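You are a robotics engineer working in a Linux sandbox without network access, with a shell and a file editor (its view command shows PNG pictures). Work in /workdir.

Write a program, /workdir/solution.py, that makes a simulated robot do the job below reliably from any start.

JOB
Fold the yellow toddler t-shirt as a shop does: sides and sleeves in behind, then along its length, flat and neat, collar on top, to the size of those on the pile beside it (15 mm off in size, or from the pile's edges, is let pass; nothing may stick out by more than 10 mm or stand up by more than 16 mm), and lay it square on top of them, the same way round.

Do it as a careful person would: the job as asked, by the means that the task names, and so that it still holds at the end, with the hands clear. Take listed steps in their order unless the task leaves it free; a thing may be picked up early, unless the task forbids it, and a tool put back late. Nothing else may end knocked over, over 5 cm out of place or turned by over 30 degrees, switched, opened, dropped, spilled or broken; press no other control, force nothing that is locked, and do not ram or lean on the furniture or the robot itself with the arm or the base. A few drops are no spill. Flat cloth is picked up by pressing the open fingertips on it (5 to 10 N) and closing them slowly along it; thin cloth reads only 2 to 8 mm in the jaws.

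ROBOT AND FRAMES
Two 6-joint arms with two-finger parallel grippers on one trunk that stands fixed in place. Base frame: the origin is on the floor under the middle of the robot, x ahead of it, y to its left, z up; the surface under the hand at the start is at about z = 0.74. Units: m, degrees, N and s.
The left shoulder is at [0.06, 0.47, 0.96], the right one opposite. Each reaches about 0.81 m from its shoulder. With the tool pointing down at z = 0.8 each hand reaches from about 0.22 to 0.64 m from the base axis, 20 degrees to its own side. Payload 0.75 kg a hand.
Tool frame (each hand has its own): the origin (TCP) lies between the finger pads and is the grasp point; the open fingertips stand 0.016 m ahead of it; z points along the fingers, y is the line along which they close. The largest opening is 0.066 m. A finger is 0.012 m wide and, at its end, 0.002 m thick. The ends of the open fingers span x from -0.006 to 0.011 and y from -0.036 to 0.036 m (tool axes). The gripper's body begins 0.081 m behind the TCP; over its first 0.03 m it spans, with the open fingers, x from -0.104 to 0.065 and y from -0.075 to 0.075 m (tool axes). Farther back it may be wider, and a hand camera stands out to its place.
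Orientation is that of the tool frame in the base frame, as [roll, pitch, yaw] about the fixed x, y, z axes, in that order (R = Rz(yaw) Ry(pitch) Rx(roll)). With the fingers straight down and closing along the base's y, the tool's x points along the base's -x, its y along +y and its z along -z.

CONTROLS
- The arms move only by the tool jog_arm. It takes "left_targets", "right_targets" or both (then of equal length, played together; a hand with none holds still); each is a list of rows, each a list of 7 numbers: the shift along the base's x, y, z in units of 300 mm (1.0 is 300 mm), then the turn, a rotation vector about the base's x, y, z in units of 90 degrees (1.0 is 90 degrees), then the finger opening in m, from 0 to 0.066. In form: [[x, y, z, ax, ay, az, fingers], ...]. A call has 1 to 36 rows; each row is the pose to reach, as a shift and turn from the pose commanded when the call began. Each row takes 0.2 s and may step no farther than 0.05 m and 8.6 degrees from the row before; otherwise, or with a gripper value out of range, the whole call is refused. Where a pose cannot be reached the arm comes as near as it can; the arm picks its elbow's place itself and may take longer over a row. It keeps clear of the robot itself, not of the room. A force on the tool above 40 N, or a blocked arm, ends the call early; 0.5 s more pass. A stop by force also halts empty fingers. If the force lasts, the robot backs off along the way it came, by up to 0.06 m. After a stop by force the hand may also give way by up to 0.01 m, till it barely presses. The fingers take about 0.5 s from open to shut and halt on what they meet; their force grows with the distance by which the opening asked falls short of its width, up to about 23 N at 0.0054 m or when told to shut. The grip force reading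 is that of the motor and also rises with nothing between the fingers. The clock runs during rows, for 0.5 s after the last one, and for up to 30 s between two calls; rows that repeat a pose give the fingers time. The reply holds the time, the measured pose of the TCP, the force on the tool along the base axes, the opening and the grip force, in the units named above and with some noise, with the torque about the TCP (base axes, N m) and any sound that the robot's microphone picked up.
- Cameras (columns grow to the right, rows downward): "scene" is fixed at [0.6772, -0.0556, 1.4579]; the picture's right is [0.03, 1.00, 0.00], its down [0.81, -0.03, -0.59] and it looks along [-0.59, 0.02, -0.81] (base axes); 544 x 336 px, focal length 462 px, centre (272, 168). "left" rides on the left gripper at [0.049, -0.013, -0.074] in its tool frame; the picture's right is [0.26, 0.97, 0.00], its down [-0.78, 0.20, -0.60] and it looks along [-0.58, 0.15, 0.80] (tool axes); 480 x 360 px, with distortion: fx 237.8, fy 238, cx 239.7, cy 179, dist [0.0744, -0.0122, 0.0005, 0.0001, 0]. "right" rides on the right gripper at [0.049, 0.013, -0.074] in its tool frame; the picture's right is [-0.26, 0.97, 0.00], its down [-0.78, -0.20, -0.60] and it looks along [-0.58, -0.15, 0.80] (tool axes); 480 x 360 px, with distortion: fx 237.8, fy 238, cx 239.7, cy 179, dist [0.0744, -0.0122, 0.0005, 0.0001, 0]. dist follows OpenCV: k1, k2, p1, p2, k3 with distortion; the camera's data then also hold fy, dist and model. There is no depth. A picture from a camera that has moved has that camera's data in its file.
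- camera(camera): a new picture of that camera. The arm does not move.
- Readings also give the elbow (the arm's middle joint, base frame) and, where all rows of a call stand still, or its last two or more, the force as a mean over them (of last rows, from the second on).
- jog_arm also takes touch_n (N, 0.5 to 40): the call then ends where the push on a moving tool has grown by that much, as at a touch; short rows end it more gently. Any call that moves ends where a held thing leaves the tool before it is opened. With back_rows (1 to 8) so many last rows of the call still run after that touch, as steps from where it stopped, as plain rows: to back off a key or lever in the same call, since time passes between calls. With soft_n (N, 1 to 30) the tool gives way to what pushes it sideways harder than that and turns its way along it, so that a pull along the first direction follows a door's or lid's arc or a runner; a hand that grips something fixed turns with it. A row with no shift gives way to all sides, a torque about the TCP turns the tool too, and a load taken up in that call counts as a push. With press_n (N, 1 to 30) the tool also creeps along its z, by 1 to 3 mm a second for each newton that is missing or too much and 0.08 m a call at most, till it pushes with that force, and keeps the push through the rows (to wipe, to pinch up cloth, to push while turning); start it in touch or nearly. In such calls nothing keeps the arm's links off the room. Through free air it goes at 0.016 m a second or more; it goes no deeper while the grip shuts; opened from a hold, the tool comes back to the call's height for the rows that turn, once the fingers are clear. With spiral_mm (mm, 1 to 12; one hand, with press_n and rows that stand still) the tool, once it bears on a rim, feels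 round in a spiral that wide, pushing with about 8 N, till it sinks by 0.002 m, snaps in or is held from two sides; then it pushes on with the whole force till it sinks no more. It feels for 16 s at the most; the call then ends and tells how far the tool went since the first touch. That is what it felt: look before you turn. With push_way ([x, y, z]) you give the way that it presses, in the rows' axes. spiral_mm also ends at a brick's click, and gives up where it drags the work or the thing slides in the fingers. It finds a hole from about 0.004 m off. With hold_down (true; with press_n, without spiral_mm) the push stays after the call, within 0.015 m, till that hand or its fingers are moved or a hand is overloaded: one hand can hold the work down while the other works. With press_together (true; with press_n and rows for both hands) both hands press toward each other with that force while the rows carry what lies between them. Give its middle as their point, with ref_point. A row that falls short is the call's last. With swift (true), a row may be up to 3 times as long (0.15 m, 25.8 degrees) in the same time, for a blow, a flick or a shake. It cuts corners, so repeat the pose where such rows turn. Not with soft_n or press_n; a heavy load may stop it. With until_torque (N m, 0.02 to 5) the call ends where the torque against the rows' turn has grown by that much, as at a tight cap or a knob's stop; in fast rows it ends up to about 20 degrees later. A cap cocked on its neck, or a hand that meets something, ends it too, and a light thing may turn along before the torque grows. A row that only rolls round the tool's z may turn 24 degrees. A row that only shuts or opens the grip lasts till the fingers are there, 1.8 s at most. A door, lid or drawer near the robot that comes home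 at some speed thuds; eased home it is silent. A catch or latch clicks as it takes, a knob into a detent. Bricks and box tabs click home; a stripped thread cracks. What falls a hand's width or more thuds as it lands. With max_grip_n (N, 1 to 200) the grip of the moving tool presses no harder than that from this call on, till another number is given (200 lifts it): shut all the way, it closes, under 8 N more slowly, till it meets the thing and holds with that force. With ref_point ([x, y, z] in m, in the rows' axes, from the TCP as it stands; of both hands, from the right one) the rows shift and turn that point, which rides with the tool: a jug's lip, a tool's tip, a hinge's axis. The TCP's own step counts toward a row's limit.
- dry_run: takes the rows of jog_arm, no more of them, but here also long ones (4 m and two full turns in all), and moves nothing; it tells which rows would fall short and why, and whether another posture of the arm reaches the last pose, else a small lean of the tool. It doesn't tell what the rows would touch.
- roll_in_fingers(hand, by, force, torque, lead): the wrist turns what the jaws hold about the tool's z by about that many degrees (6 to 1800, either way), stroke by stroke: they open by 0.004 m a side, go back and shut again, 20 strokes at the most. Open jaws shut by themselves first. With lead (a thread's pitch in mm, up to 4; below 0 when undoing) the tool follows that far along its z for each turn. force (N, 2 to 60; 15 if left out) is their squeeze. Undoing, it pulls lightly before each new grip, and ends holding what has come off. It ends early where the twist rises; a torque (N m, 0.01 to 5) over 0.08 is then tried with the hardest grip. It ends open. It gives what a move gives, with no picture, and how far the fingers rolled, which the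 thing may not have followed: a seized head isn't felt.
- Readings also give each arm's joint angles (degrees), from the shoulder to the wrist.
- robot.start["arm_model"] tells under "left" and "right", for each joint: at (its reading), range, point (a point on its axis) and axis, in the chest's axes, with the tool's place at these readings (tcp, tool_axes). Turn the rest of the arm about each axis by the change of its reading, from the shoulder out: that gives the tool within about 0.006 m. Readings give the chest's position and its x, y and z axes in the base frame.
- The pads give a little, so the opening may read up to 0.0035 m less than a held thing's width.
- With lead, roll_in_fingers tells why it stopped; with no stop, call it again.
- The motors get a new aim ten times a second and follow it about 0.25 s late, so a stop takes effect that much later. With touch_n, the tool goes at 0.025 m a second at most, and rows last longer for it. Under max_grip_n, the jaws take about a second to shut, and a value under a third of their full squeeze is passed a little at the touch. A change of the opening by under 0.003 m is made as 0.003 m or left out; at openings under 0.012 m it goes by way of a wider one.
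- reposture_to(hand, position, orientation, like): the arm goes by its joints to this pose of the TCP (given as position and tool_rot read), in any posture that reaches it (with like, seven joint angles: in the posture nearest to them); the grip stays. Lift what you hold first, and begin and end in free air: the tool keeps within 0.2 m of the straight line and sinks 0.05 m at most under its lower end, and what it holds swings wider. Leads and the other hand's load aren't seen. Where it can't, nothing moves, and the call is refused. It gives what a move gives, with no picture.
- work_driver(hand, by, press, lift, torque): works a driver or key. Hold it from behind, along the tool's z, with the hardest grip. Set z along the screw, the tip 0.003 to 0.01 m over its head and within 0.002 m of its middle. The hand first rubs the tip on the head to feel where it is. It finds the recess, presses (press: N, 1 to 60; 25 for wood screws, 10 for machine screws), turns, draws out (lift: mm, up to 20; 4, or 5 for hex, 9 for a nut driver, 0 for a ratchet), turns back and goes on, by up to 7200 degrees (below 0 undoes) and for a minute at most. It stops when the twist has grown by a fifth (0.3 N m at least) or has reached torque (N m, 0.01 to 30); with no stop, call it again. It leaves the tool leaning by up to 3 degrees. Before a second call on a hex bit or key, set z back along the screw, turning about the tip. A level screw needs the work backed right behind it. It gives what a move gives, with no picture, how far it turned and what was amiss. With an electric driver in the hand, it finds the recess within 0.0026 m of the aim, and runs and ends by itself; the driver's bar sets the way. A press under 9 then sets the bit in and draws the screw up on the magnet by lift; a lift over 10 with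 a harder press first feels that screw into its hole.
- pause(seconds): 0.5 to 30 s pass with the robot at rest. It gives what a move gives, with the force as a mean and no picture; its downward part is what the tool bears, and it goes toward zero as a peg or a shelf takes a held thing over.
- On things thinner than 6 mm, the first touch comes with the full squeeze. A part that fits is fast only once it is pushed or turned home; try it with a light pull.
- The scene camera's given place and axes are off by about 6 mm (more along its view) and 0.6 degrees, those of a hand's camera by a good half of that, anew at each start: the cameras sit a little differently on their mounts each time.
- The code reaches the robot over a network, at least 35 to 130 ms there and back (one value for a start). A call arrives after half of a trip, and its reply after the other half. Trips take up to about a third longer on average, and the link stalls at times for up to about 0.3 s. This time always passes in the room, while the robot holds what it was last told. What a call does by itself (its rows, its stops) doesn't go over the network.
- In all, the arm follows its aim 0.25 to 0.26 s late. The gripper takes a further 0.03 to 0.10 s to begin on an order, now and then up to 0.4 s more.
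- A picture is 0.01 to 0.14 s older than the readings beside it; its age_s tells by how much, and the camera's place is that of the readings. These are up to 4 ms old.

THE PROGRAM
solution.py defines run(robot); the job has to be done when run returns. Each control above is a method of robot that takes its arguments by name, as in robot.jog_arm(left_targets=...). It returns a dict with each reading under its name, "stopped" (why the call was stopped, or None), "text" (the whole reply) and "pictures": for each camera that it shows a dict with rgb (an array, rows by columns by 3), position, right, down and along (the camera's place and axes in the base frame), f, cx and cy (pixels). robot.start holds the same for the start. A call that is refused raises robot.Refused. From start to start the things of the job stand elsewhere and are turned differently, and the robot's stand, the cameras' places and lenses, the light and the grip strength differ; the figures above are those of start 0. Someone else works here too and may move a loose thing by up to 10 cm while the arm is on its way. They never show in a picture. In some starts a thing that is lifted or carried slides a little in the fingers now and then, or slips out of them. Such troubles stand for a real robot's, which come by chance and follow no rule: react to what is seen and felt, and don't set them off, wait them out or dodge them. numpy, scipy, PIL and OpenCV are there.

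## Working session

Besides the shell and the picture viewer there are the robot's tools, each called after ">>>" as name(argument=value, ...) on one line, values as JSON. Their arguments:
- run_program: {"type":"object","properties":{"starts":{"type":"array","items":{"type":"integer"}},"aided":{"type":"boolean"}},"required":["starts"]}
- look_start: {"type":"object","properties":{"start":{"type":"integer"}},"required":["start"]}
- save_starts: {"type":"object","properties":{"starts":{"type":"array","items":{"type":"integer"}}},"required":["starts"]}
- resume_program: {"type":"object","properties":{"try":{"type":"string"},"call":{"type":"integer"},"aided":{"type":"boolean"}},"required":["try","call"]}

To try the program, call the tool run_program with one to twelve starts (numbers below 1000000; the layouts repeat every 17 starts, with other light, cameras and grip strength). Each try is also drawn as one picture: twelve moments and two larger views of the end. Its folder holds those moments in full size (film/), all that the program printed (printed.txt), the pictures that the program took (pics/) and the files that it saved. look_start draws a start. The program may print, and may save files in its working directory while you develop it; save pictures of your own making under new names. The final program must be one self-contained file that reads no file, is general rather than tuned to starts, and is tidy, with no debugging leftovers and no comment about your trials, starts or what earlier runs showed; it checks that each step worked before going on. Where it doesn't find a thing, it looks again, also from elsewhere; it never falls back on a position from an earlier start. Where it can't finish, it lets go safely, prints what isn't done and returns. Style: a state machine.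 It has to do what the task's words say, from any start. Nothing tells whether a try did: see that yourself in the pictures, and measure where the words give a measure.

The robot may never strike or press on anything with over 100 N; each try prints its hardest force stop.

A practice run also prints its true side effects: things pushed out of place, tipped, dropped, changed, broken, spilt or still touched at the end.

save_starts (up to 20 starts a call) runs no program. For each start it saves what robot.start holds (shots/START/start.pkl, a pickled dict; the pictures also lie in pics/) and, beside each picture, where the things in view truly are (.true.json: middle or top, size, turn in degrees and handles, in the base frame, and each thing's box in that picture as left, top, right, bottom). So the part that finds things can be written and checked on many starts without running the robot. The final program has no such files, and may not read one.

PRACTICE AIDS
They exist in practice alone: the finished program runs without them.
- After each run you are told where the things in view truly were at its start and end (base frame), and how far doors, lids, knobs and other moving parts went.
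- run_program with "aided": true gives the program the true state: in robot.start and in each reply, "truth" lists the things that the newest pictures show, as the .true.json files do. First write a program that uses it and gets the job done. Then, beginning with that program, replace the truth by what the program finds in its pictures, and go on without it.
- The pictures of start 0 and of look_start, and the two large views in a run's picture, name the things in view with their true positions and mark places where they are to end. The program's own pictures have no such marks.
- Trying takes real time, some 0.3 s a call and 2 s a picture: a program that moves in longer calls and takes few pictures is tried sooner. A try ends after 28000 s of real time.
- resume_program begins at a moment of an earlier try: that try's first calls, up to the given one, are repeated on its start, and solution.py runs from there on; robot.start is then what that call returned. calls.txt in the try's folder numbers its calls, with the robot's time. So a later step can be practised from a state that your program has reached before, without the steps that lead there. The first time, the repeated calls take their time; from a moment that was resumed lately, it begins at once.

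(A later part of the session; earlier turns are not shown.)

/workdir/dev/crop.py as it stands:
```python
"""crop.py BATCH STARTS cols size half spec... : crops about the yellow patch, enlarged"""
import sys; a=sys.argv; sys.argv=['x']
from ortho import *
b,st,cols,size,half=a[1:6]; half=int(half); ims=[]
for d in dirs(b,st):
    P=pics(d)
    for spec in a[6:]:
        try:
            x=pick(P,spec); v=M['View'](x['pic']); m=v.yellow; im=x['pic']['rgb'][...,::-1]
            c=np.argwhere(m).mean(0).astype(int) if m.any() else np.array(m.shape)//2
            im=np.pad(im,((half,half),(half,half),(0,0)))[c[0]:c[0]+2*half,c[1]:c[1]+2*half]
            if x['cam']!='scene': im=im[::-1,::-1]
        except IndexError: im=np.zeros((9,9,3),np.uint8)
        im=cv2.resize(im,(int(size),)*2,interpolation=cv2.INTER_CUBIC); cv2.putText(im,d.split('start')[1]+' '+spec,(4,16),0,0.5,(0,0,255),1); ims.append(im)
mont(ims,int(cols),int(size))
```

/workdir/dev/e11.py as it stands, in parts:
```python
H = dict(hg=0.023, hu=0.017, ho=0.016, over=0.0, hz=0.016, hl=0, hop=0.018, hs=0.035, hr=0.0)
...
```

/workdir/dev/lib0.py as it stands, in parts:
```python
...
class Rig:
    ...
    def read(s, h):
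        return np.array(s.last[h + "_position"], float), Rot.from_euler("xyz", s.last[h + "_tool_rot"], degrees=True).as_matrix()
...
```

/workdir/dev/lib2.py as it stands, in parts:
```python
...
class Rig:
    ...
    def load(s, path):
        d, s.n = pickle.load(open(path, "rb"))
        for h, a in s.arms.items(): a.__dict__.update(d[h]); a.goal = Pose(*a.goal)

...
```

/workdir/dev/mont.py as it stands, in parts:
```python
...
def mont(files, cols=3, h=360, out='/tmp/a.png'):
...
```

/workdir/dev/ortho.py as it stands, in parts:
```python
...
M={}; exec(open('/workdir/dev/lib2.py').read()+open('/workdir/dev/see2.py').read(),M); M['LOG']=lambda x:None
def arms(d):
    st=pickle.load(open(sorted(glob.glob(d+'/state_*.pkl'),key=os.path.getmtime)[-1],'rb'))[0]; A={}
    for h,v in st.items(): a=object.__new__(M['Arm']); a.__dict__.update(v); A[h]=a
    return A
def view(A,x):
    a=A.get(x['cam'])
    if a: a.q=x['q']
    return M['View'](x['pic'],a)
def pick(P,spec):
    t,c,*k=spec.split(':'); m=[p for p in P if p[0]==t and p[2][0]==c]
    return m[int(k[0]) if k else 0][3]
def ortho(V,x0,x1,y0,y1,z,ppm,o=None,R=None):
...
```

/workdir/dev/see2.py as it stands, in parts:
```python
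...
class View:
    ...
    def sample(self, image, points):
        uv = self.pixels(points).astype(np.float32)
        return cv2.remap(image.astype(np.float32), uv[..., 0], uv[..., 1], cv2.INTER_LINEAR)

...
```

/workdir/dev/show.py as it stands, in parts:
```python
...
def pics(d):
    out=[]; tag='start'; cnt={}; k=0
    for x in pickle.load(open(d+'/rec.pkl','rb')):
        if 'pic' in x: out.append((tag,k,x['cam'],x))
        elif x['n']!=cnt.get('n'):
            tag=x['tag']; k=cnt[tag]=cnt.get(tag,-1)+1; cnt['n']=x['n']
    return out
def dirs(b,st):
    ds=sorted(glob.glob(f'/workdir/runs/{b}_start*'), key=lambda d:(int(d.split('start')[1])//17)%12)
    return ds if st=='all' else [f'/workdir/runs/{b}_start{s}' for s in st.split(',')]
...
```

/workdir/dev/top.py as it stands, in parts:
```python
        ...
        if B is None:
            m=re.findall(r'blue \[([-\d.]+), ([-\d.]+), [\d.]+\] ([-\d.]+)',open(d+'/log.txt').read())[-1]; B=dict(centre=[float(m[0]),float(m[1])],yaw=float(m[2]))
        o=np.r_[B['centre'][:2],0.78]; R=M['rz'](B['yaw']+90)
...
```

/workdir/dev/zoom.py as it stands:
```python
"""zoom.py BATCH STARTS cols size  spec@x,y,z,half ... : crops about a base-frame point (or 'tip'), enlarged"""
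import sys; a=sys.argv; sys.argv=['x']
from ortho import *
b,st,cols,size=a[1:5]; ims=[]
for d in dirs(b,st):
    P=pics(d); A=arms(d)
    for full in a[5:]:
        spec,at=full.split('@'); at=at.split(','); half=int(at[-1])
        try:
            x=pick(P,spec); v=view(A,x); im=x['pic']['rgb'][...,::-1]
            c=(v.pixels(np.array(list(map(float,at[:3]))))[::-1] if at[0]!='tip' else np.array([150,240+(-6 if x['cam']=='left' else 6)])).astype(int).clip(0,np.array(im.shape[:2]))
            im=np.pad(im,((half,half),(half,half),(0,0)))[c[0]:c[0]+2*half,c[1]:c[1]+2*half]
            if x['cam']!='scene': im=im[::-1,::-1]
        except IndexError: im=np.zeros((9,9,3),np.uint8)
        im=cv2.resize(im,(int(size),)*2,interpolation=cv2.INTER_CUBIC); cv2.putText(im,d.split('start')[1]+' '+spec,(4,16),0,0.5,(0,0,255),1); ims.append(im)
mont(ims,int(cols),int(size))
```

View /tmp/a.png

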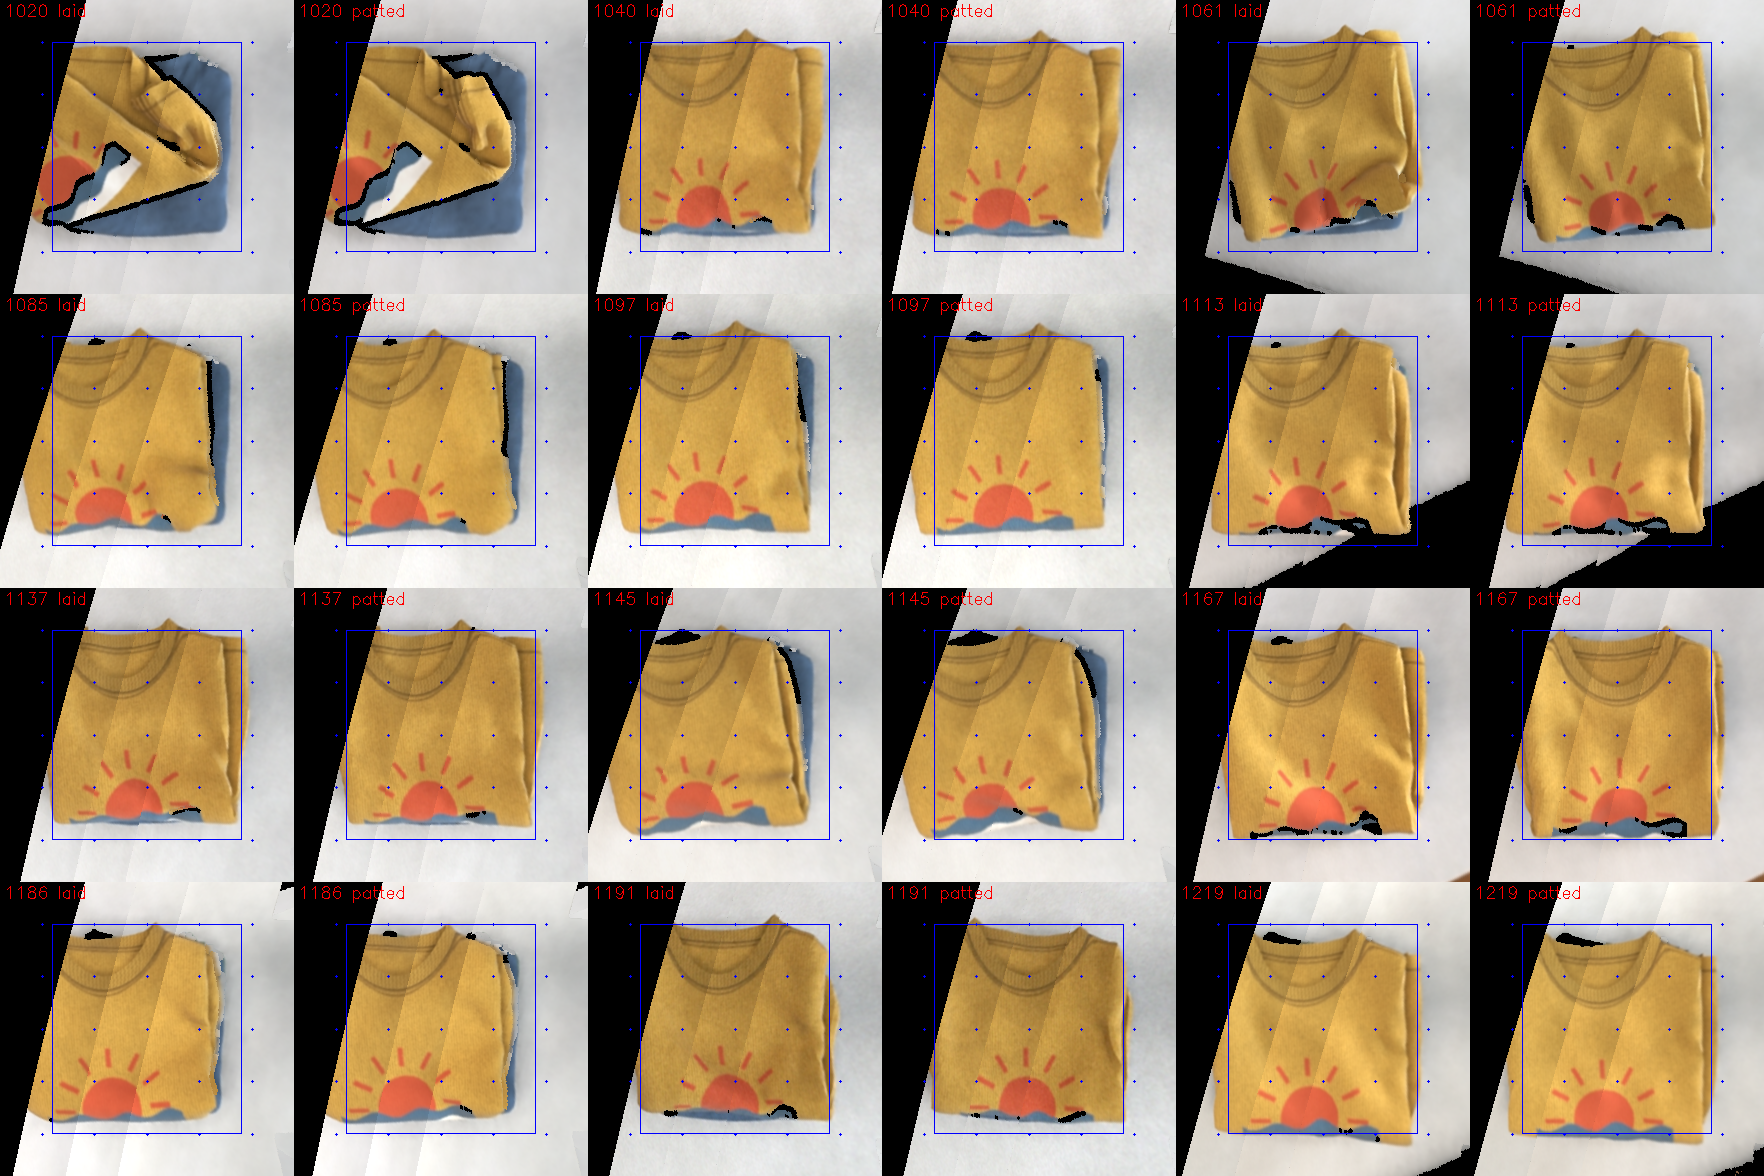

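```bash
cd /workdir; for d in runs/015_*; do echo "== $d"; grep -A1 -E "edge (press|shut)|slide press" $d/log.txt | grep tip | cut -c1-130; done; cd dev; python3 crop.py 015 all 6 300 75 lift:l; cp /tmp/a.png /tmp/b.png; python3 zoom.py 015 all 6 300 "edge shut:r@tip,110"
```

```text
== runs/015_start1020
    r tip=[0.4897, 0.0041, 0.7572] err=[-0.5, 1.1, 7.2] rerr=[0.0, -0.4, 0.1] F=[-4.2, -4.7, 8.1] o=0.0659 g=0.2 q=[48, 65, 38, -2
    r tip=[0.4442, -0.175, 0.7472] err=[-0.5, -1.5, -0.2] rerr=[-0.1, 0.0, 0.3] F=[-0.2, -0.3, 3.5] o=0.048 g=0.1 q=[41, 46, 79, -
    r tip=[0.445, -0.1892, 0.7492] err=[1.5, 8.0, 5.2] rerr=[0.9, -0.9, 1.1] F=[2.7, 5.3, 6.1] o=0.0043 g=10.1 q=[39, 43, 84, -9, 
== runs/015_start1040
    r tip=[0.4823, 0.004, 0.7553] err=[2.1, 1.3, 5.3] rerr=[0.3, -0.4, -0.1] F=[-1.8, -1.2, 4.6] o=0.0655 g=0.1 q=[47, 66, 36, 3, 
    r tip=[0.3891, -0.1082, 0.7457] err=[-0.5, -1.6, -2.0] rerr=[-0.4, 0.4, 0.4] F=[0.3, -1.9, 4.7] o=0.0556 g=0.0 q=[50, 46, 78, 
    r tip=[0.3957, -0.1234, 0.7483] err=[-2.7, 8.5, 4.3] rerr=[0.6, -0.4, 1.1] F=[0.1, 3.8, 5.9] o=0.0066 g=14.8 q=[48, 44, 82, -5
== runs/015_start1061
    r tip=[0.4856, 0.0127, 0.759] err=[0.6, 3.3, 9.0] rerr=[0.8, -0.7, -0.1] F=[-5.3, -5.2, 8.7] o=0.0659 g=0.0 q=[49, 66, 37, -1,
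    r tip=[0.2545, -0.1093, 0.7476] err=[0.1, -0.9, 0.2] rerr=[-0.1, -0.1, 0.3] F=[-0.2, -0.1, 4.8] o=0.0478 g=0.1 q=[65, 35, 100,
    r tip=[0.2594, -0.124, 0.7495] err=[-1.2, 7.4, 5.5] rerr=[0.9, -0.7, 1.2] F=[0.0, 3.7, 5.7] o=0.0065 g=11.8 q=[63, 32, 104, -8
== runs/015_start1085
    r tip=[0.4923, 0.0168, 0.7587] err=[2.9, 1.7, 8.7] rerr=[0.9, -0.8, -0.2] F=[-4.2, -4.4, 5.6] o=0.0661 g=0.0 q=[48, 66, 37, 1,
    r tip=[0.5036, -0.0805, 0.7484] err=[-0.9, -1.8, -0.6] rerr=[-0.9, 0.3, 0.3] F=[0.1, 0.9, 11.6] o=0.054 g=0.0 q=[46, 63, 44, -
    r tip=[0.5023, -0.1014, 0.7511] err=[-2.8, 4.2, 6.0] rerr=[-0.1, 0.0, 0.8] F=[3.0, 4.4, 4.0] o=0.0049 g=32.7 q=[45, 57, 55, -1
== runs/015_start1097
    r tip=[0.4745, 0.0081, 0.7539] err=[1.1, 2.1, 3.9] rerr=[0.2, -0.2, -0.2] F=[-2.9, -4.0, 3.9] o=0.066 g=0.5 q=[49, 66, 36, 0, 
    r tip=[0.5265, -0.1875, 0.7523] err=[0.6, 1.3, 2.3] rerr=[0.1, -0.1, 0.0] F=[0.3, 0.0, 3.1] o=0.0658 g=0.1 q=[31, 53, 63, 0, 6
    r tip=[0.5156, -0.0992, 0.7486] err=[-1.8, 0.1, -0.0] rerr=[-0.2, 0.1, 0.4] F=[-1.3, -0.4, 3.5] o=0.0478 g=0.0 q=[44, 62, 45, 
    r tip=[0.5139, -0.1127, 0.7513] err=[-0.8, 10.1, 6.0] rerr=[0.8, -0.9, 0.7] F=[3.6, 4.1, 5.3] o=0.0038 g=31.9 q=[43, 58, 54, -
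== runs/015_start1113
    r tip=[0.4802, 0.0134, 0.755] err=[2.2, -0.7, 5.0] rerr=[-0.3, -0.1, -0.2] F=[-5.8, -6.1, 8.6] o=0.066 g=0.8 q=[49, 66, 36, -1
    r tip=[0.4174, -0.1295, 0.7453] err=[-2.8, -1.3, -2.1] rerr=[-0.5, 0.5, 0.0] F=[-2.1, -2.4, 4.4] o=0.0482 g=0.1 q=[45, 49, 72,
    r tip=[0.4104, -0.1426, 0.7478] err=[0.5, 7.0, 3.8] rerr=[0.6, -0.7, 0.8] F=[3.8, 3.3, 4.9] o=0.0067 g=10.5 q=[44, 45, 79, -4,
== runs/015_start1137
    r tip=[0.4767, -0.0082, 0.7536] err=[-0.4, 1.0, 3.6] rerr=[-0.1, 0.2, -0.1] F=[-4.7, -4.4, 5.3] o=0.066 g=0.0 q=[48, 66, 35, 0
    r tip=[0.4099, -0.1014, 0.7459] err=[-0.3, -2.0, -1.9] rerr=[-0.3, 0.2, 0.2] F=[-0.4, 0.5, 2.6] o=0.0541 g=0.1 q=[50, 49, 72, 
    r tip=[0.4181, -0.115, 0.7474] err=[-1.9, 9.3, 3.4] rerr=[1.0, -0.7, 1.0] F=[1.4, 4.9, 7.5] o=0.0068 g=15.0 q=[48, 47, 76, -8,
== runs/015_start1145
    r tip=[0.4764, -0.0043, 0.7554] err=[-0.2, 3.8, 5.4] rerr=[0.7, -0.6, 0.0] F=[-5.1, -5.2, 5.7] o=0.0659 g=0.1 q=[48, 66, 36, -
    r tip=[0.5802, -0.096, 0.7523] err=[0.9, 0.5, 3.2] rerr=[-0.2, -0.1, 0.0] F=[-6.8, -4.8, 6.7] o=0.0542 g=0.9 q=[45, 67, 40, -3
    r tip=[0.573, -0.1165, 0.754] err=[0.7, 6.0, 6.8] rerr=[-0.0, -0.5, 0.8] F=[3.3, 4.5, 4.3] o=0.0055 g=23.8 q=[44, 60, 54, -37,
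== runs/015_start1167
    r tip=[0.4918, -0.0118, 0.7551] err=[0.5, 2.5, 5.1] rerr=[0.5, -0.1, -0.5] F=[-5.5, -5.1, 3.1] o=0.0659 g=0.0 q=[47, 66, 35, -
    r tip=[0.5897, -0.2506, 0.7471] err=[-0.3, 0.5, -1.1] rerr=[-0.1, 0.2, 0.4] F=[-0.2, 0.1, 6.4] o=0.0538 g=0.1 q=[26, 64, 41, -
    r tip=[0.5797, -0.2689, 0.7493] err=[1.3, 6.3, 4.8] rerr=[0.2, -0.6, 0.7] F=[5.2, 3.5, 3.8] o=0.0074 g=7.9 q=[25, 58, 53, -10,
== runs/015_start1186
    r tip=[0.4907, 0.0245, 0.76] err=[2.8, 2.8, 10.0] rerr=[0.7, -0.7, 0.1] F=[0.0, -0.7, 9.6] o=0.0659 g=0.0 q=[48, 66, 37, 0, 60
    r tip=[0.4358, -0.2024, 0.7517] err=[0.8, 0.1, 1.7] rerr=[0.1, -0.3, -0.1] F=[-1.5, -0.4, 5.4] o=0.066 g=0.1 q=[35, 38, 92, 0,
    r tip=[0.3961, -0.1324, 0.7484] err=[-0.1, -0.5, 1.1] rerr=[0.0, 0.2, 0.3] F=[0.9, -0.4, 4.1] o=0.0481 g=0.1 q=[47, 44, 82, -7
    r tip=[0.4017, -0.1459, 0.7503] err=[-0.6, 8.9, 6.3] rerr=[0.9, -0.5, 0.8] F=[1.0, 3.7, 6.9] o=0.0075 g=12.6 q=[46, 42, 86, -8
== runs/015_start1191
    r tip=[0.4795, -0.0023, 0.7533] err=[0.1, 2.5, 3.3] rerr=[0.3, -0.3, -0.1] F=[-0.2, 0.9, 3.6] o=0.0659 g=0.2 q=[48, 66, 37, 0,
    r tip=[0.3542, -0.147, 0.7471] err=[-0.4, 0.3, -0.2] rerr=[0.1, 0.2, 0.3] F=[1.0, 1.6, 2.3] o=0.0479 g=0.1 q=[51, 37, 95, -8, 
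    r tip=[0.3621, -0.1625, 0.7468] err=[0.4, 7.5, 2.8] rerr=[1.0, -0.3, 1.0] F=[1.4, 4.9, 5.3] o=0.0076 g=11.9 q=[49, 36, 98, -9,
== runs/015_start1219
    r tip=[0.4749, 0.0085, 0.7552] err=[0.4, 2.6, 5.2] rerr=[0.5, -0.3, -0.0] F=[-1.1, -1.5, 4.1] o=0.066 g=0.1 q=[49, 66, 36, 1, 
    r tip=[0.5052, -0.1325, 0.7462] err=[-1.8, -1.3, -1.5] rerr=[-0.5, 0.3, 0.4] F=[-0.7, -1.1, 5.9] o=0.0439 g=0.1 q=[40, 62, 46,
    r tip=[0.4969, -0.1459, 0.7489] err=[-0.6, 5.0, 4.3] rerr=[0.1, -0.1, 0.7] F=[4.8, 5.4, 4.5] o=0.0048 g=29.9 q=[40, 56, 56, -8
```

View /tmp/b.png

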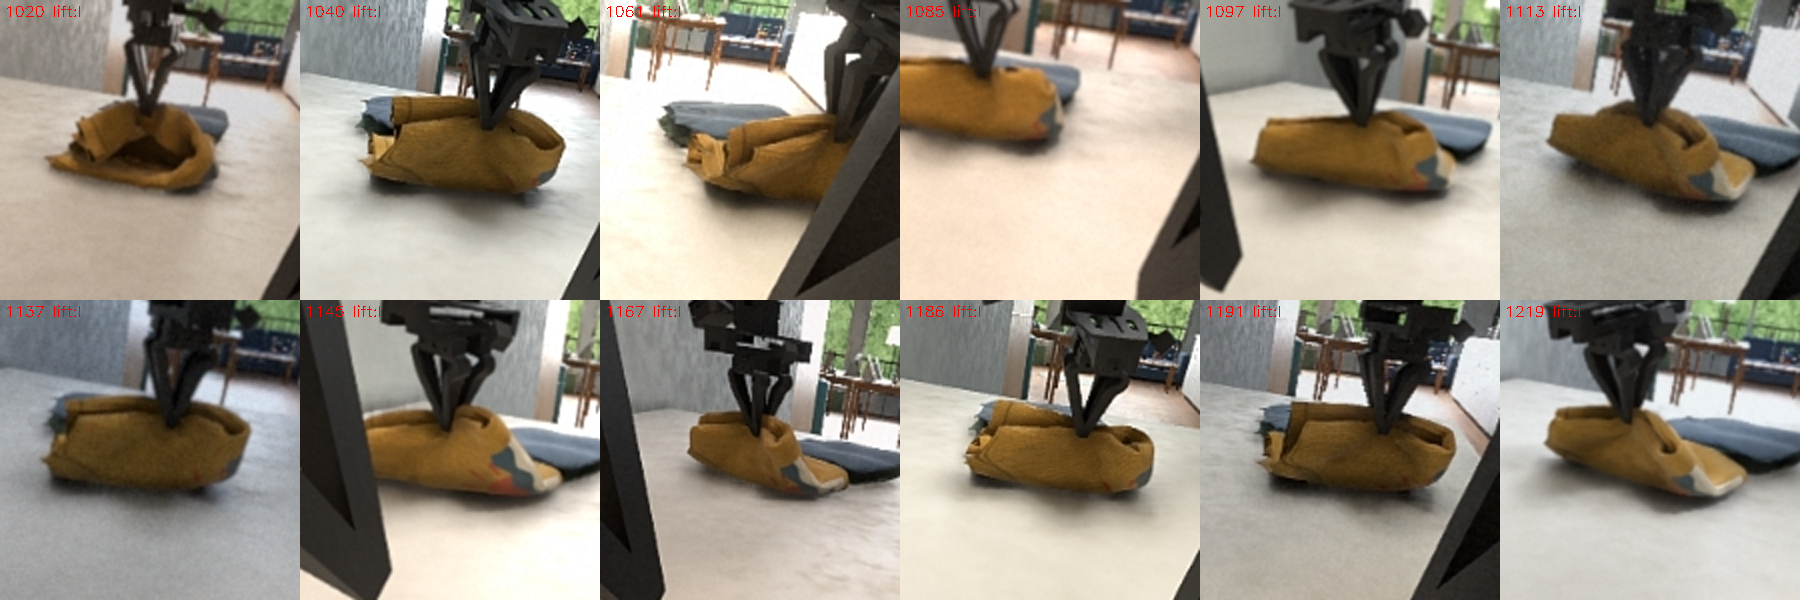

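View /tmp/a.png

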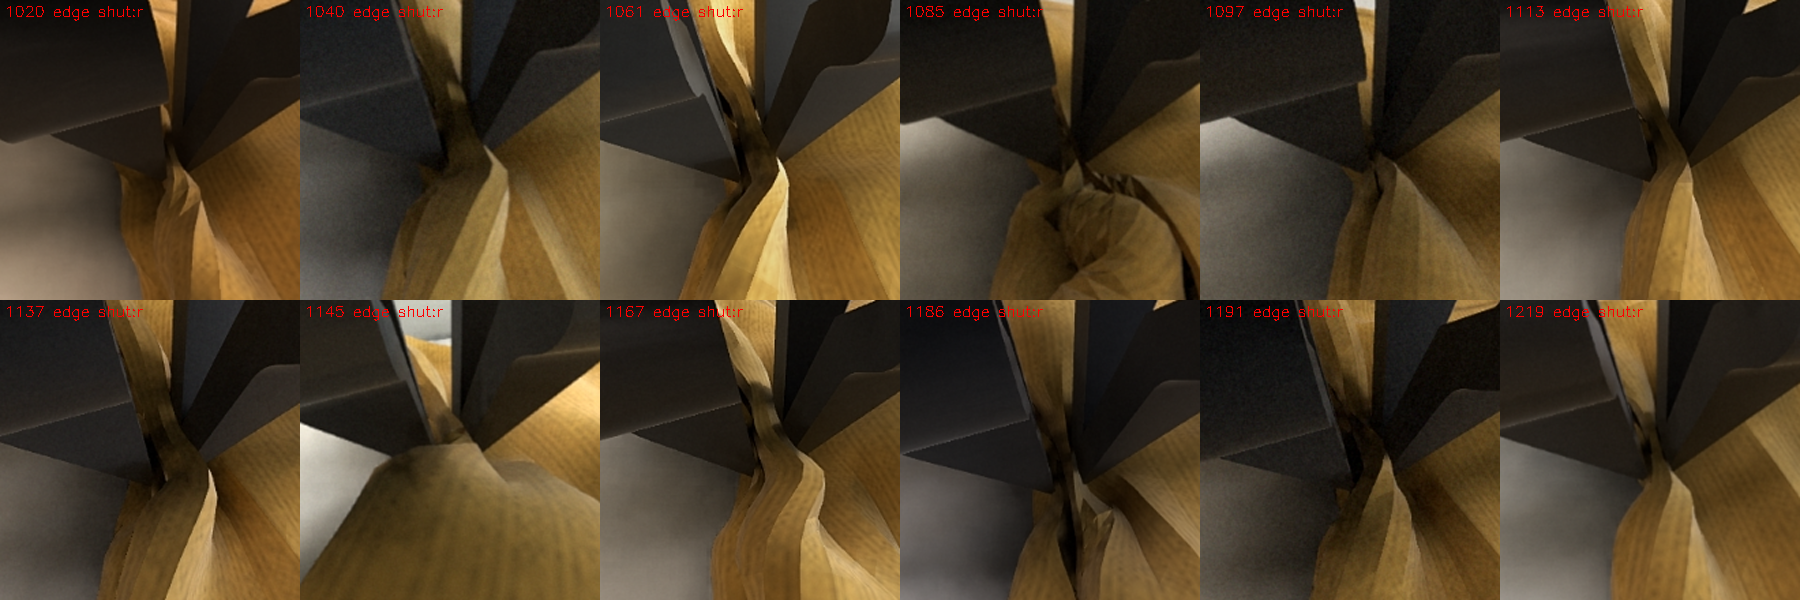

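```bash
cd /workdir/dev; cat > t13.py <<'EOF'
import sys; sys.argv=['x']
from ortho import *
import re, ast
for d in dirs('015','all'):
    L=open(d+'/log.txt').read(); c=ast.literal_eval(L.split('\n')[0].split(' hems')[0]); R=pickle.load(open(d+'/rec.pkl','rb'))
    m=re.search(r'PILE err (\[.*?\]) (\S+) size .*? (\[[^\[]*?\]) (\S+)\n',L); err=np.array(eval(m[1]))/1000; B=np.array(eval(m[3])); yaw=float(m[4]); Q=M['rz'](yaw)
    def tip(tag,k=-1): 
        t=re.findall(r'\[\d+ '+tag+r'\].*\n(?:    l .*\n)?    r tip=(\[.*?\]) err=(\[.*?\])',L)[k]; return (np.array(eval(t[0]))-np.r_[B[:2],0.78])@Q*1000, np.array(eval(t[1]))@Q
    g=lambda tag:[eval(x) for x in re.findall(r'RESULT '+tag+r' top \S+ c (\[.*?\]) box (\[\[.*?\]\]) neck (\[.*?\]) own (\[\[.*?\]\])',L)[-1]]
    T=[x for x in R if 'pic' in x]; P=pics(d); x=pick(P,'edge hover:r:-1'); t=x['truth']; t=t['things'] if isinstance(t,dict) else t; y=[q for q in t if 'yellow' in q['name']][0]
    cy=(np.array(y['centre'])-np.r_[B[:2],0.78])@Q*1000; near=re.findall(r'NEAR edge right (\[.*?\])',L)
    sh,she=tip('edge shut'); h,he=tip('haul'); H=g('held'); La=g('laid')
    print(d[-4:],c['way'],c['bl'],c['inner'],'Perr',(np.r_[err,0]@Q*1000).round()[:2],'pack c',cy.round()[:2],'near',near,'grip-c',(sh-cy).round()[:2],'| end tip',h.round(),'err',he.round(),'c-tip',(np.array(H[0])-h).round()[:2],'laid c',La[0][:2],'neck-c',La[2][1]-La[0][1])
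EOF
python3 t13.py; cd ..; for d in runs/015_*; do echo "== $d $(head -1 $d/log.txt | sed 's/.*hems/hems/') $(grep STRIP $d/log.txt | sed 's/.*folds//')"; grep -E "CORNER" $d/log.txt | awk '{printf "%s %s %s%s%s t%s | ", substr($2,1,1),$3,$4,$5,$6,$12} END{print ""}'; done
```

```text
1020 A -30 0.03 Perr [-1.  2.] pack c [-12. 190.] near ['[-9, 18]'] grip-c [ 0. 82.] | end tip [ -1. -58.  21.] err [-1.  1.  1.] c-tip [ 12. 128.] laid c [11, 73] neck-c 106
1040 A -55 0.036 Perr [-1. -2.] pack c [ -7. 212.] near ['[-14, -4]'] grip-c [-2. 68.] | end tip [ -1. -66.  21.] err [0. 1. 1.] c-tip [ 5. 77.] laid c [3, 11] neck-c 11
1061 A 0 0.03 Perr [ 5. -1.] pack c [ -5. 187.] near ['[-14, 4]'] grip-c [ 1. 66.] | end tip [  5. -58.  18.] err [-1.  2. -2.] c-tip [-1. 68.] laid c [3, 5] neck-c 21
1085 A -45 0.036 Perr [0. 0.] pack c [-13. 194.] near ['[-16, -1]'] grip-c [-7. 61.] | end tip [  0. -58.  21.] err [1. 2. 1.] c-tip [-5. 78.] laid c [-6, 20] neck-c 30
1097 B -30 0.03 Perr [5. 4.] pack c [-13. 210.] near ['[-17, 4]'] grip-c [-8. 77.] | end tip [  4. -62.  21.] err [-2.  2.  1.] c-tip [-10.  79.] laid c [-7, 17] neck-c 21
1113 B -55 0.03 Perr [-1.  3.] pack c [ -9. 198.] near ['[-9, 8]'] grip-c [-8. 73.] | end tip [ -4. -62.  18.] err [-3.  1. -2.] c-tip [ 3. 79.] laid c [-2, 17] neck-c 13
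1137 B 0 0.036 Perr [-3.  0.] pack c [ -8. 206.] near ['[-12, -3]'] grip-c [-4. 64.] | end tip [ -4. -55.  21.] err [-0.  1.  1.] c-tip [ 6. 65.] laid c [2, 5] neck-c 20
1145 B -45 0.036 Perr [-1.  5.] pack c [-10. 189.] near ['[-15, 5]'] grip-c [-9. 66.] | end tip [ -2. -51.  20.] err [-1.  1.  0.] c-tip [-10.  71.] laid c [-13, 20] neck-c 32
1167 C -30 0.036 Perr [-3. -4.] pack c [-17. 189.] near ['[-11, 5]'] grip-c [-3. 60.] | end tip [ -2. -64.  21.] err [1. 0. 1.] c-tip [-4. 75.] laid c [-7, 7] neck-c 23
1186 C -55 0.03 Perr [-1.  6.] pack c [-11. 193.] near ['[-11, -3]'] grip-c [-1. 71.] | end tip [  1. -56.  21.] err [0. 1. 1.] c-tip [-4. 79.] laid c [-3, 24] neck-c 10
1191 C -45 0.03 Perr [-2. -0.] pack c [ -6. 203.] near ['[-14, -10]'] grip-c [-3. 67.] | end tip [ -2. -69.  21.] err [ 0. -0.  1.] c-tip [ 5. 76.] laid c [3, 5] neck-c 9
1219 C -30 0.026 Perr [-4. -5.] pack c [-10. 204.] near ['[-8, -6]'] grip-c [ 1. 73.] | end tip [ -5. -83.  20.] err [-0.  1. -0.] c-tip [-8. 84.] laid c [-13, 0] neck-c 9
== runs/015_start1020 hems [0, 1]  [79, 81, 83, 89, 8] 430/500
l held [14,58,15] t27 | l free [16,43,22] t30 | r held [9,74,8] t29 | r free [9,77,10] t29 | l strip [42,102,17] t29 | r strip [5,48,8] t29 | 
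== runs/015_start1040 hems [1, 2]  [88, 81, 99, 88, 7] 458/506
l held [14,60,22] t27 | l free [4,143,14] t15 | r held [5,64,21] t29 | r free [5,70,18] t28 | l strip [3,75,7] t27 | r strip [5,78,7] t27 | 
== runs/015_start1061 hems [2, 3]  [87, 85, 97, 81, 0] 425/496
l held [11,69,20] t27 | l free [11,78,14] t27 | r held [13,115,6] t28 | r free [13,115,6] t28 | l strip [12,63,14] t24 | r strip [3,53,18] t24 | 
== runs/015_start1085 hems [3, 4]  [84, 91, 86, 84, 13] 431/501
l held [20,56,11] t26 | l free [11,39,22] t27 | r held [3,70,7] t39 | r free [4,45,12] t39 | l strip [12,36,15] t39 | r strip [7,37,12] t39 | 
== runs/015_start1097 hems [4, 5]  [85, 93, 91, 82, 10] 366/485
l held [3,67,10] t26 | l free [3,36,24] t28 | r held [8,79,23] t30 | r free [1,85,18] t30 | l strip [12,22,14] t26 | r strip [-1,59,15] t26 | 
== runs/015_start1113 hems [5, 0]  [68, 83, 95, 95, 8] 429/469
l held [18,66,32] t32 | l free [18,32,14] t32 | r held [11,67,13] t33 | r free [-4,126,5] t33 | l strip [29,28,12] t33 | r strip [1,62,9] t33 | 
== runs/015_start1137 hems [0, 3]  [88, 91, 79, 81, 7] 439/500
l held [12,61,17] t25 | l free [16,50,14] t26 | r held [9,62,9] t31 | r free [12,60,8] t31 | l strip [24,48,10] t31 | r strip [7,49,8] t31 | 
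== runs/015_start1145 hems [1, 4]  [84, 83, 82, 83, 10] 375/475
l held [11,60,13] t19 | l free [12,48,19] t24 | r held [2,71,11] t34 | r free [9,49,15] t34 | l strip [21,30,18] t34 | r strip [9,45,11] t34 | 
== runs/015_start1167 hems [2, 5]  [97, 87, 84, 84, 11] 406/641
l held [1,66,19] t29 | l free [6,65,14] t27 | r held [13,54,22] t28 | r free [8,63,13] t27 | l strip [9,55,11] t27 | r strip [8,42,14] t27 | 
== runs/015_start1186 hems [3, 0]  [88, 81, 86, 89, 10] 407/479
l held [12,146,2] t15 | l free [12,146,2] t15 | r held [9,64,9] t25 | r free [6,59,28] t28 | l strip [14,67,19] t29 | r strip [7,36,12] t29 | 
== runs/015_start1191 hems [4, 1]  [92, 83, 89, 82, 7] 458/537
l held [4,68,8] t27 | l free [10,46,12] t28 | r held [9,148,2] t26 | r free [9,148,2] t26 | l strip [18,31,10] t25 | r strip [7,67,8] t25 | 
== runs/015_start1219 hems [5, 2]  [84, 85, 97, 88, 9] 464/481
l held [16,60,30] t30 | l free [16,47,17] t26 | r held [9,66,25] t27 | r free [9,80,25] t28 | l strip [20,36,17] t27 | r strip [6,71,7] t27 | 
```

```bash
cd /workdir/dev; python3 ortho.py 015 all 6 0.25 0.56 -0.14 0.14 0.746 900 strip:l+strip:r; cp /tmp/a.png /tmp/b.png; python3 show.py 015 all 6 230 haul:r
```

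```text
(no output)
```

View /tmp/b.png

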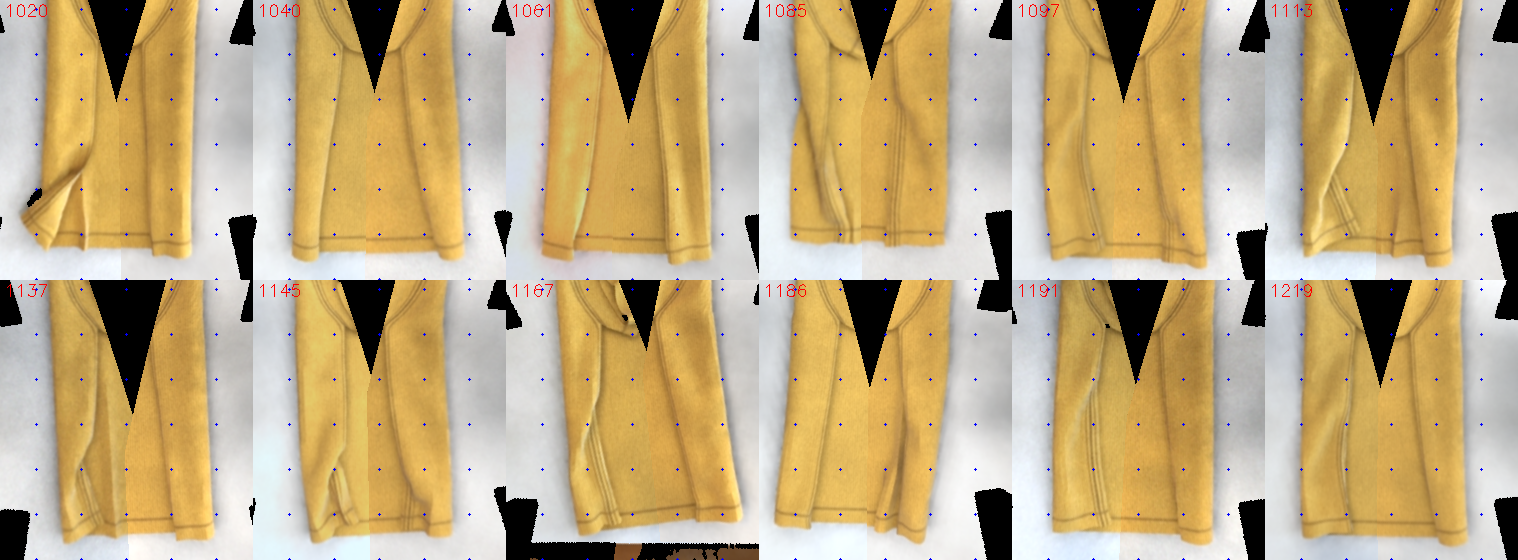

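View /tmp/a.png

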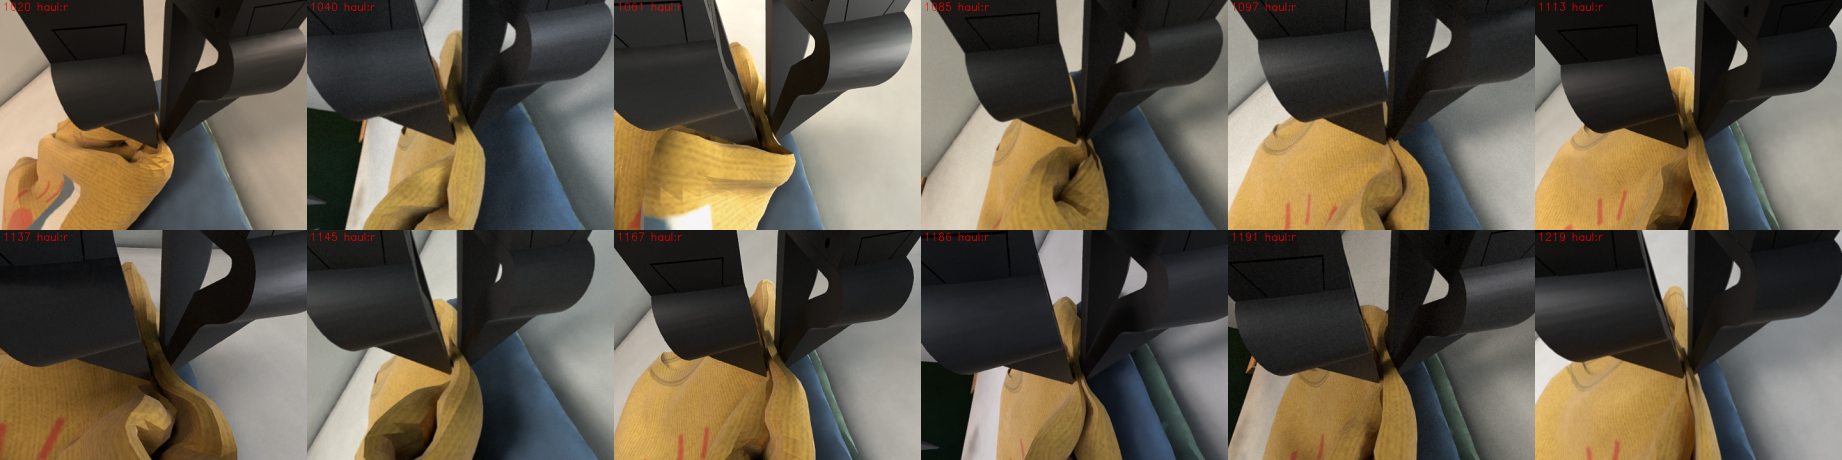

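```bash
cd /workdir/dev; cat > hmap.py <<'EOF'
"""hmap.py BATCH STARTS cols tag... : plane-sweep heights over the pile"""
import sys; a=sys.argv; sys.argv=['x']
from ortho import *
import re, scipy.ndimage as ndi
b,st,cols=a[1:4]; ims=[]; ppm=700
for d in dirs(b,st):
    P=pics(d); A=arms(d); L=open(d+'/log.txt').read()
    for tag in a[4:]:
        xs=[p[3] for p in P if p[0]==tag and p[2]=='right'][-3:]
        m=re.findall(r'blue \[([-\d.]+), ([-\d.]+), [\d.]+\] ([-\d.]+)',L)[-1]; o=np.r_[float(m[0]),float(m[1]),0.78]; R=M['rz'](float(m[2])+90)
        V=[view(A,x) for x in xs]; us=np.arange(.13,-.13,-1/ppm); G=np.stack(np.broadcast_arrays(us[:,None],us[None],0.0),-1)@R.T+o
        tex=[]
        for v in V:
            g=np.log(v.raw.astype(np.float32)+8).mean(2); g=cv2.GaussianBlur(g,(0,0),0.8)-cv2.GaussianBlur(g,(0,0),4); tex.append((g,cv2.erode((~v.dark).astype(np.uint8),np.ones((7,7)))))
        zs=np.arange(-0.045,0.06,0.0015); C=[]
        for z in zs:
            S=[(v.sample(g,G+[0,0,z]),v.sample(k,G+[0,0,z])>0.99) for v,(g,k) in zip(V,tex)]; num=0; den=0
            for i in range(len(S)):
                for j in range(i):
                    w=(S[i][1]&S[j][1]).astype(np.float32); bl=lambda x:cv2.GaussianBlur(x*w,(0,0),4)
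                    ww=bl(np.ones_like(w)); num=num+ww*bl(S[i][0]*S[j][0])/np.sqrt(bl(S[i][0]**2)*bl(S[j][0]**2)+1e-14); den=den+ww
            C.append(num/(den+0.2))
        C=ndi.gaussian_filter(np.array(C),(1,2,2)); H=zs[C.argmax(0)]; ok=C.max(0)>0.2
        im=cv2.applyColorMap((np.clip(H/0.05,0,1)*255).astype(np.uint8),cv2.COLORMAP_JET); im[~ok]=0
        im=cv2.resize(im,(290,290)); top=re.findall('RESULT '+tag+r' top (\S+)',L)
        cv2.putText(im,d.split('start')[1]+f' {tag} top {top[-1] if top else ""} med {1000*np.median(H[45:-45,55:-45]):.0f}',(4,16),0,0.5,(255,255,255),1); ims.append(im)
mont(ims,int(cols),ims[0].shape[0])
EOF
time python3 hmap.py 015 all 6 patted
```

```text
real	0m11.794s
user	0m11.777s
sys	0m0.164s
```

View /tmp/a.png

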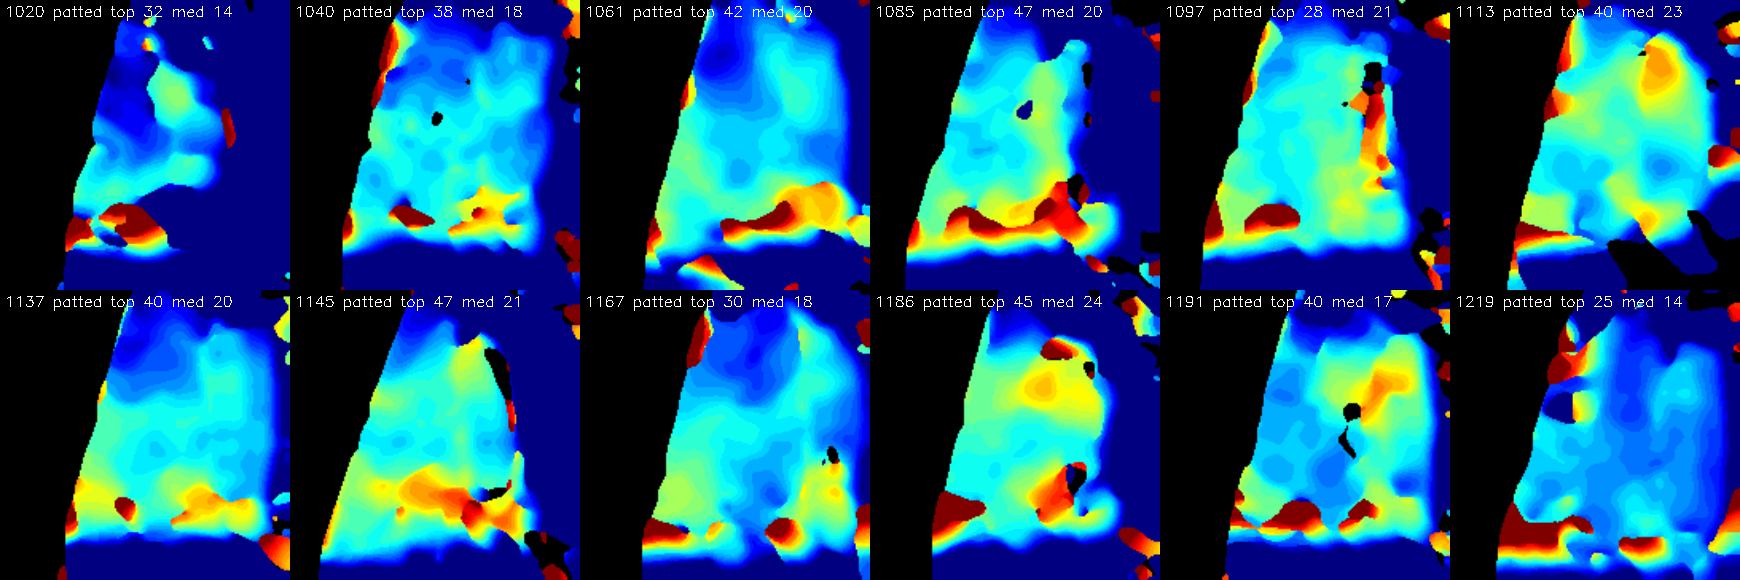

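```bash
cd /workdir/dev; cat > t14.py <<'EOF'
import sys; sys.argv=['x']
from ortho import *
ims=[]; acc=[]
for d in dirs('015','1040,1097,1137,1167,1191,1219'):
    P=pics(d); A=arms(d); xs=[p[3] for p in P if p[0]=='patted' and p[2]=='right']; t=xs[-1]['truth']; t=t['things'] if isinstance(t,dict) else t
    y=[q for q in t if 'yellow' in q['name']][0]; n=np.array(y['neck']); c=np.array(y['centre']); yaw=np.degrees(np.arctan2(*(n-c)[1::-1]))
    im=ortho([view(A,xs[-1])],-.09,.03,-.09,.09,0.004,2800,n,M['rz'](yaw)); g=im.astype(np.float32).mean(2); g=g/np.maximum(cv2.GaussianBlur(g,(0,0),12),1)
    ims.append(np.clip((g[...,None]-1)*700+170,0,255).astype(np.uint8).repeat(3,2))
mont(ims,3,ims[0].shape[0])
EOF
python3 t14.py; grep BLUE /workdir/runs/015_start1219/log.txt /workdir/runs/015_start1145/log.txt /workdir/runs/015_start1085/log.txt | cut -d/ -f4-
```

```text
015_start1219/log.txt:    BLUE [0.379, -0.396, 0.77]
015_start1219/log.txt:    BLUE [0.379, -0.396, 0.77]
015_start1219/log.txt:    BLUE [0.373, -0.407, 0.77]
015_start1219/log.txt:    BLUE [0.373, -0.407, 0.77]
015_start1145/log.txt:    BLUE [0.516, -0.366, 0.77]
015_start1145/log.txt:    BLUE [0.515, -0.368, 0.77]
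015_start1145/log.txt:    BLUE [0.512, -0.374, 0.77]
015_start1145/log.txt:    BLUE [0.512, -0.374, 0.77]
015_start1085/log.txt:    BLUE [0.518, -0.357, 0.77]
015_start1085/log.txt:    BLUE [0.518, -0.357, 0.77]
015_start1085/log.txt:    BLUE [0.518, -0.363, 0.77]
015_start1085/log.txt:    BLUE [0.518, -0.368, 0.77]
```

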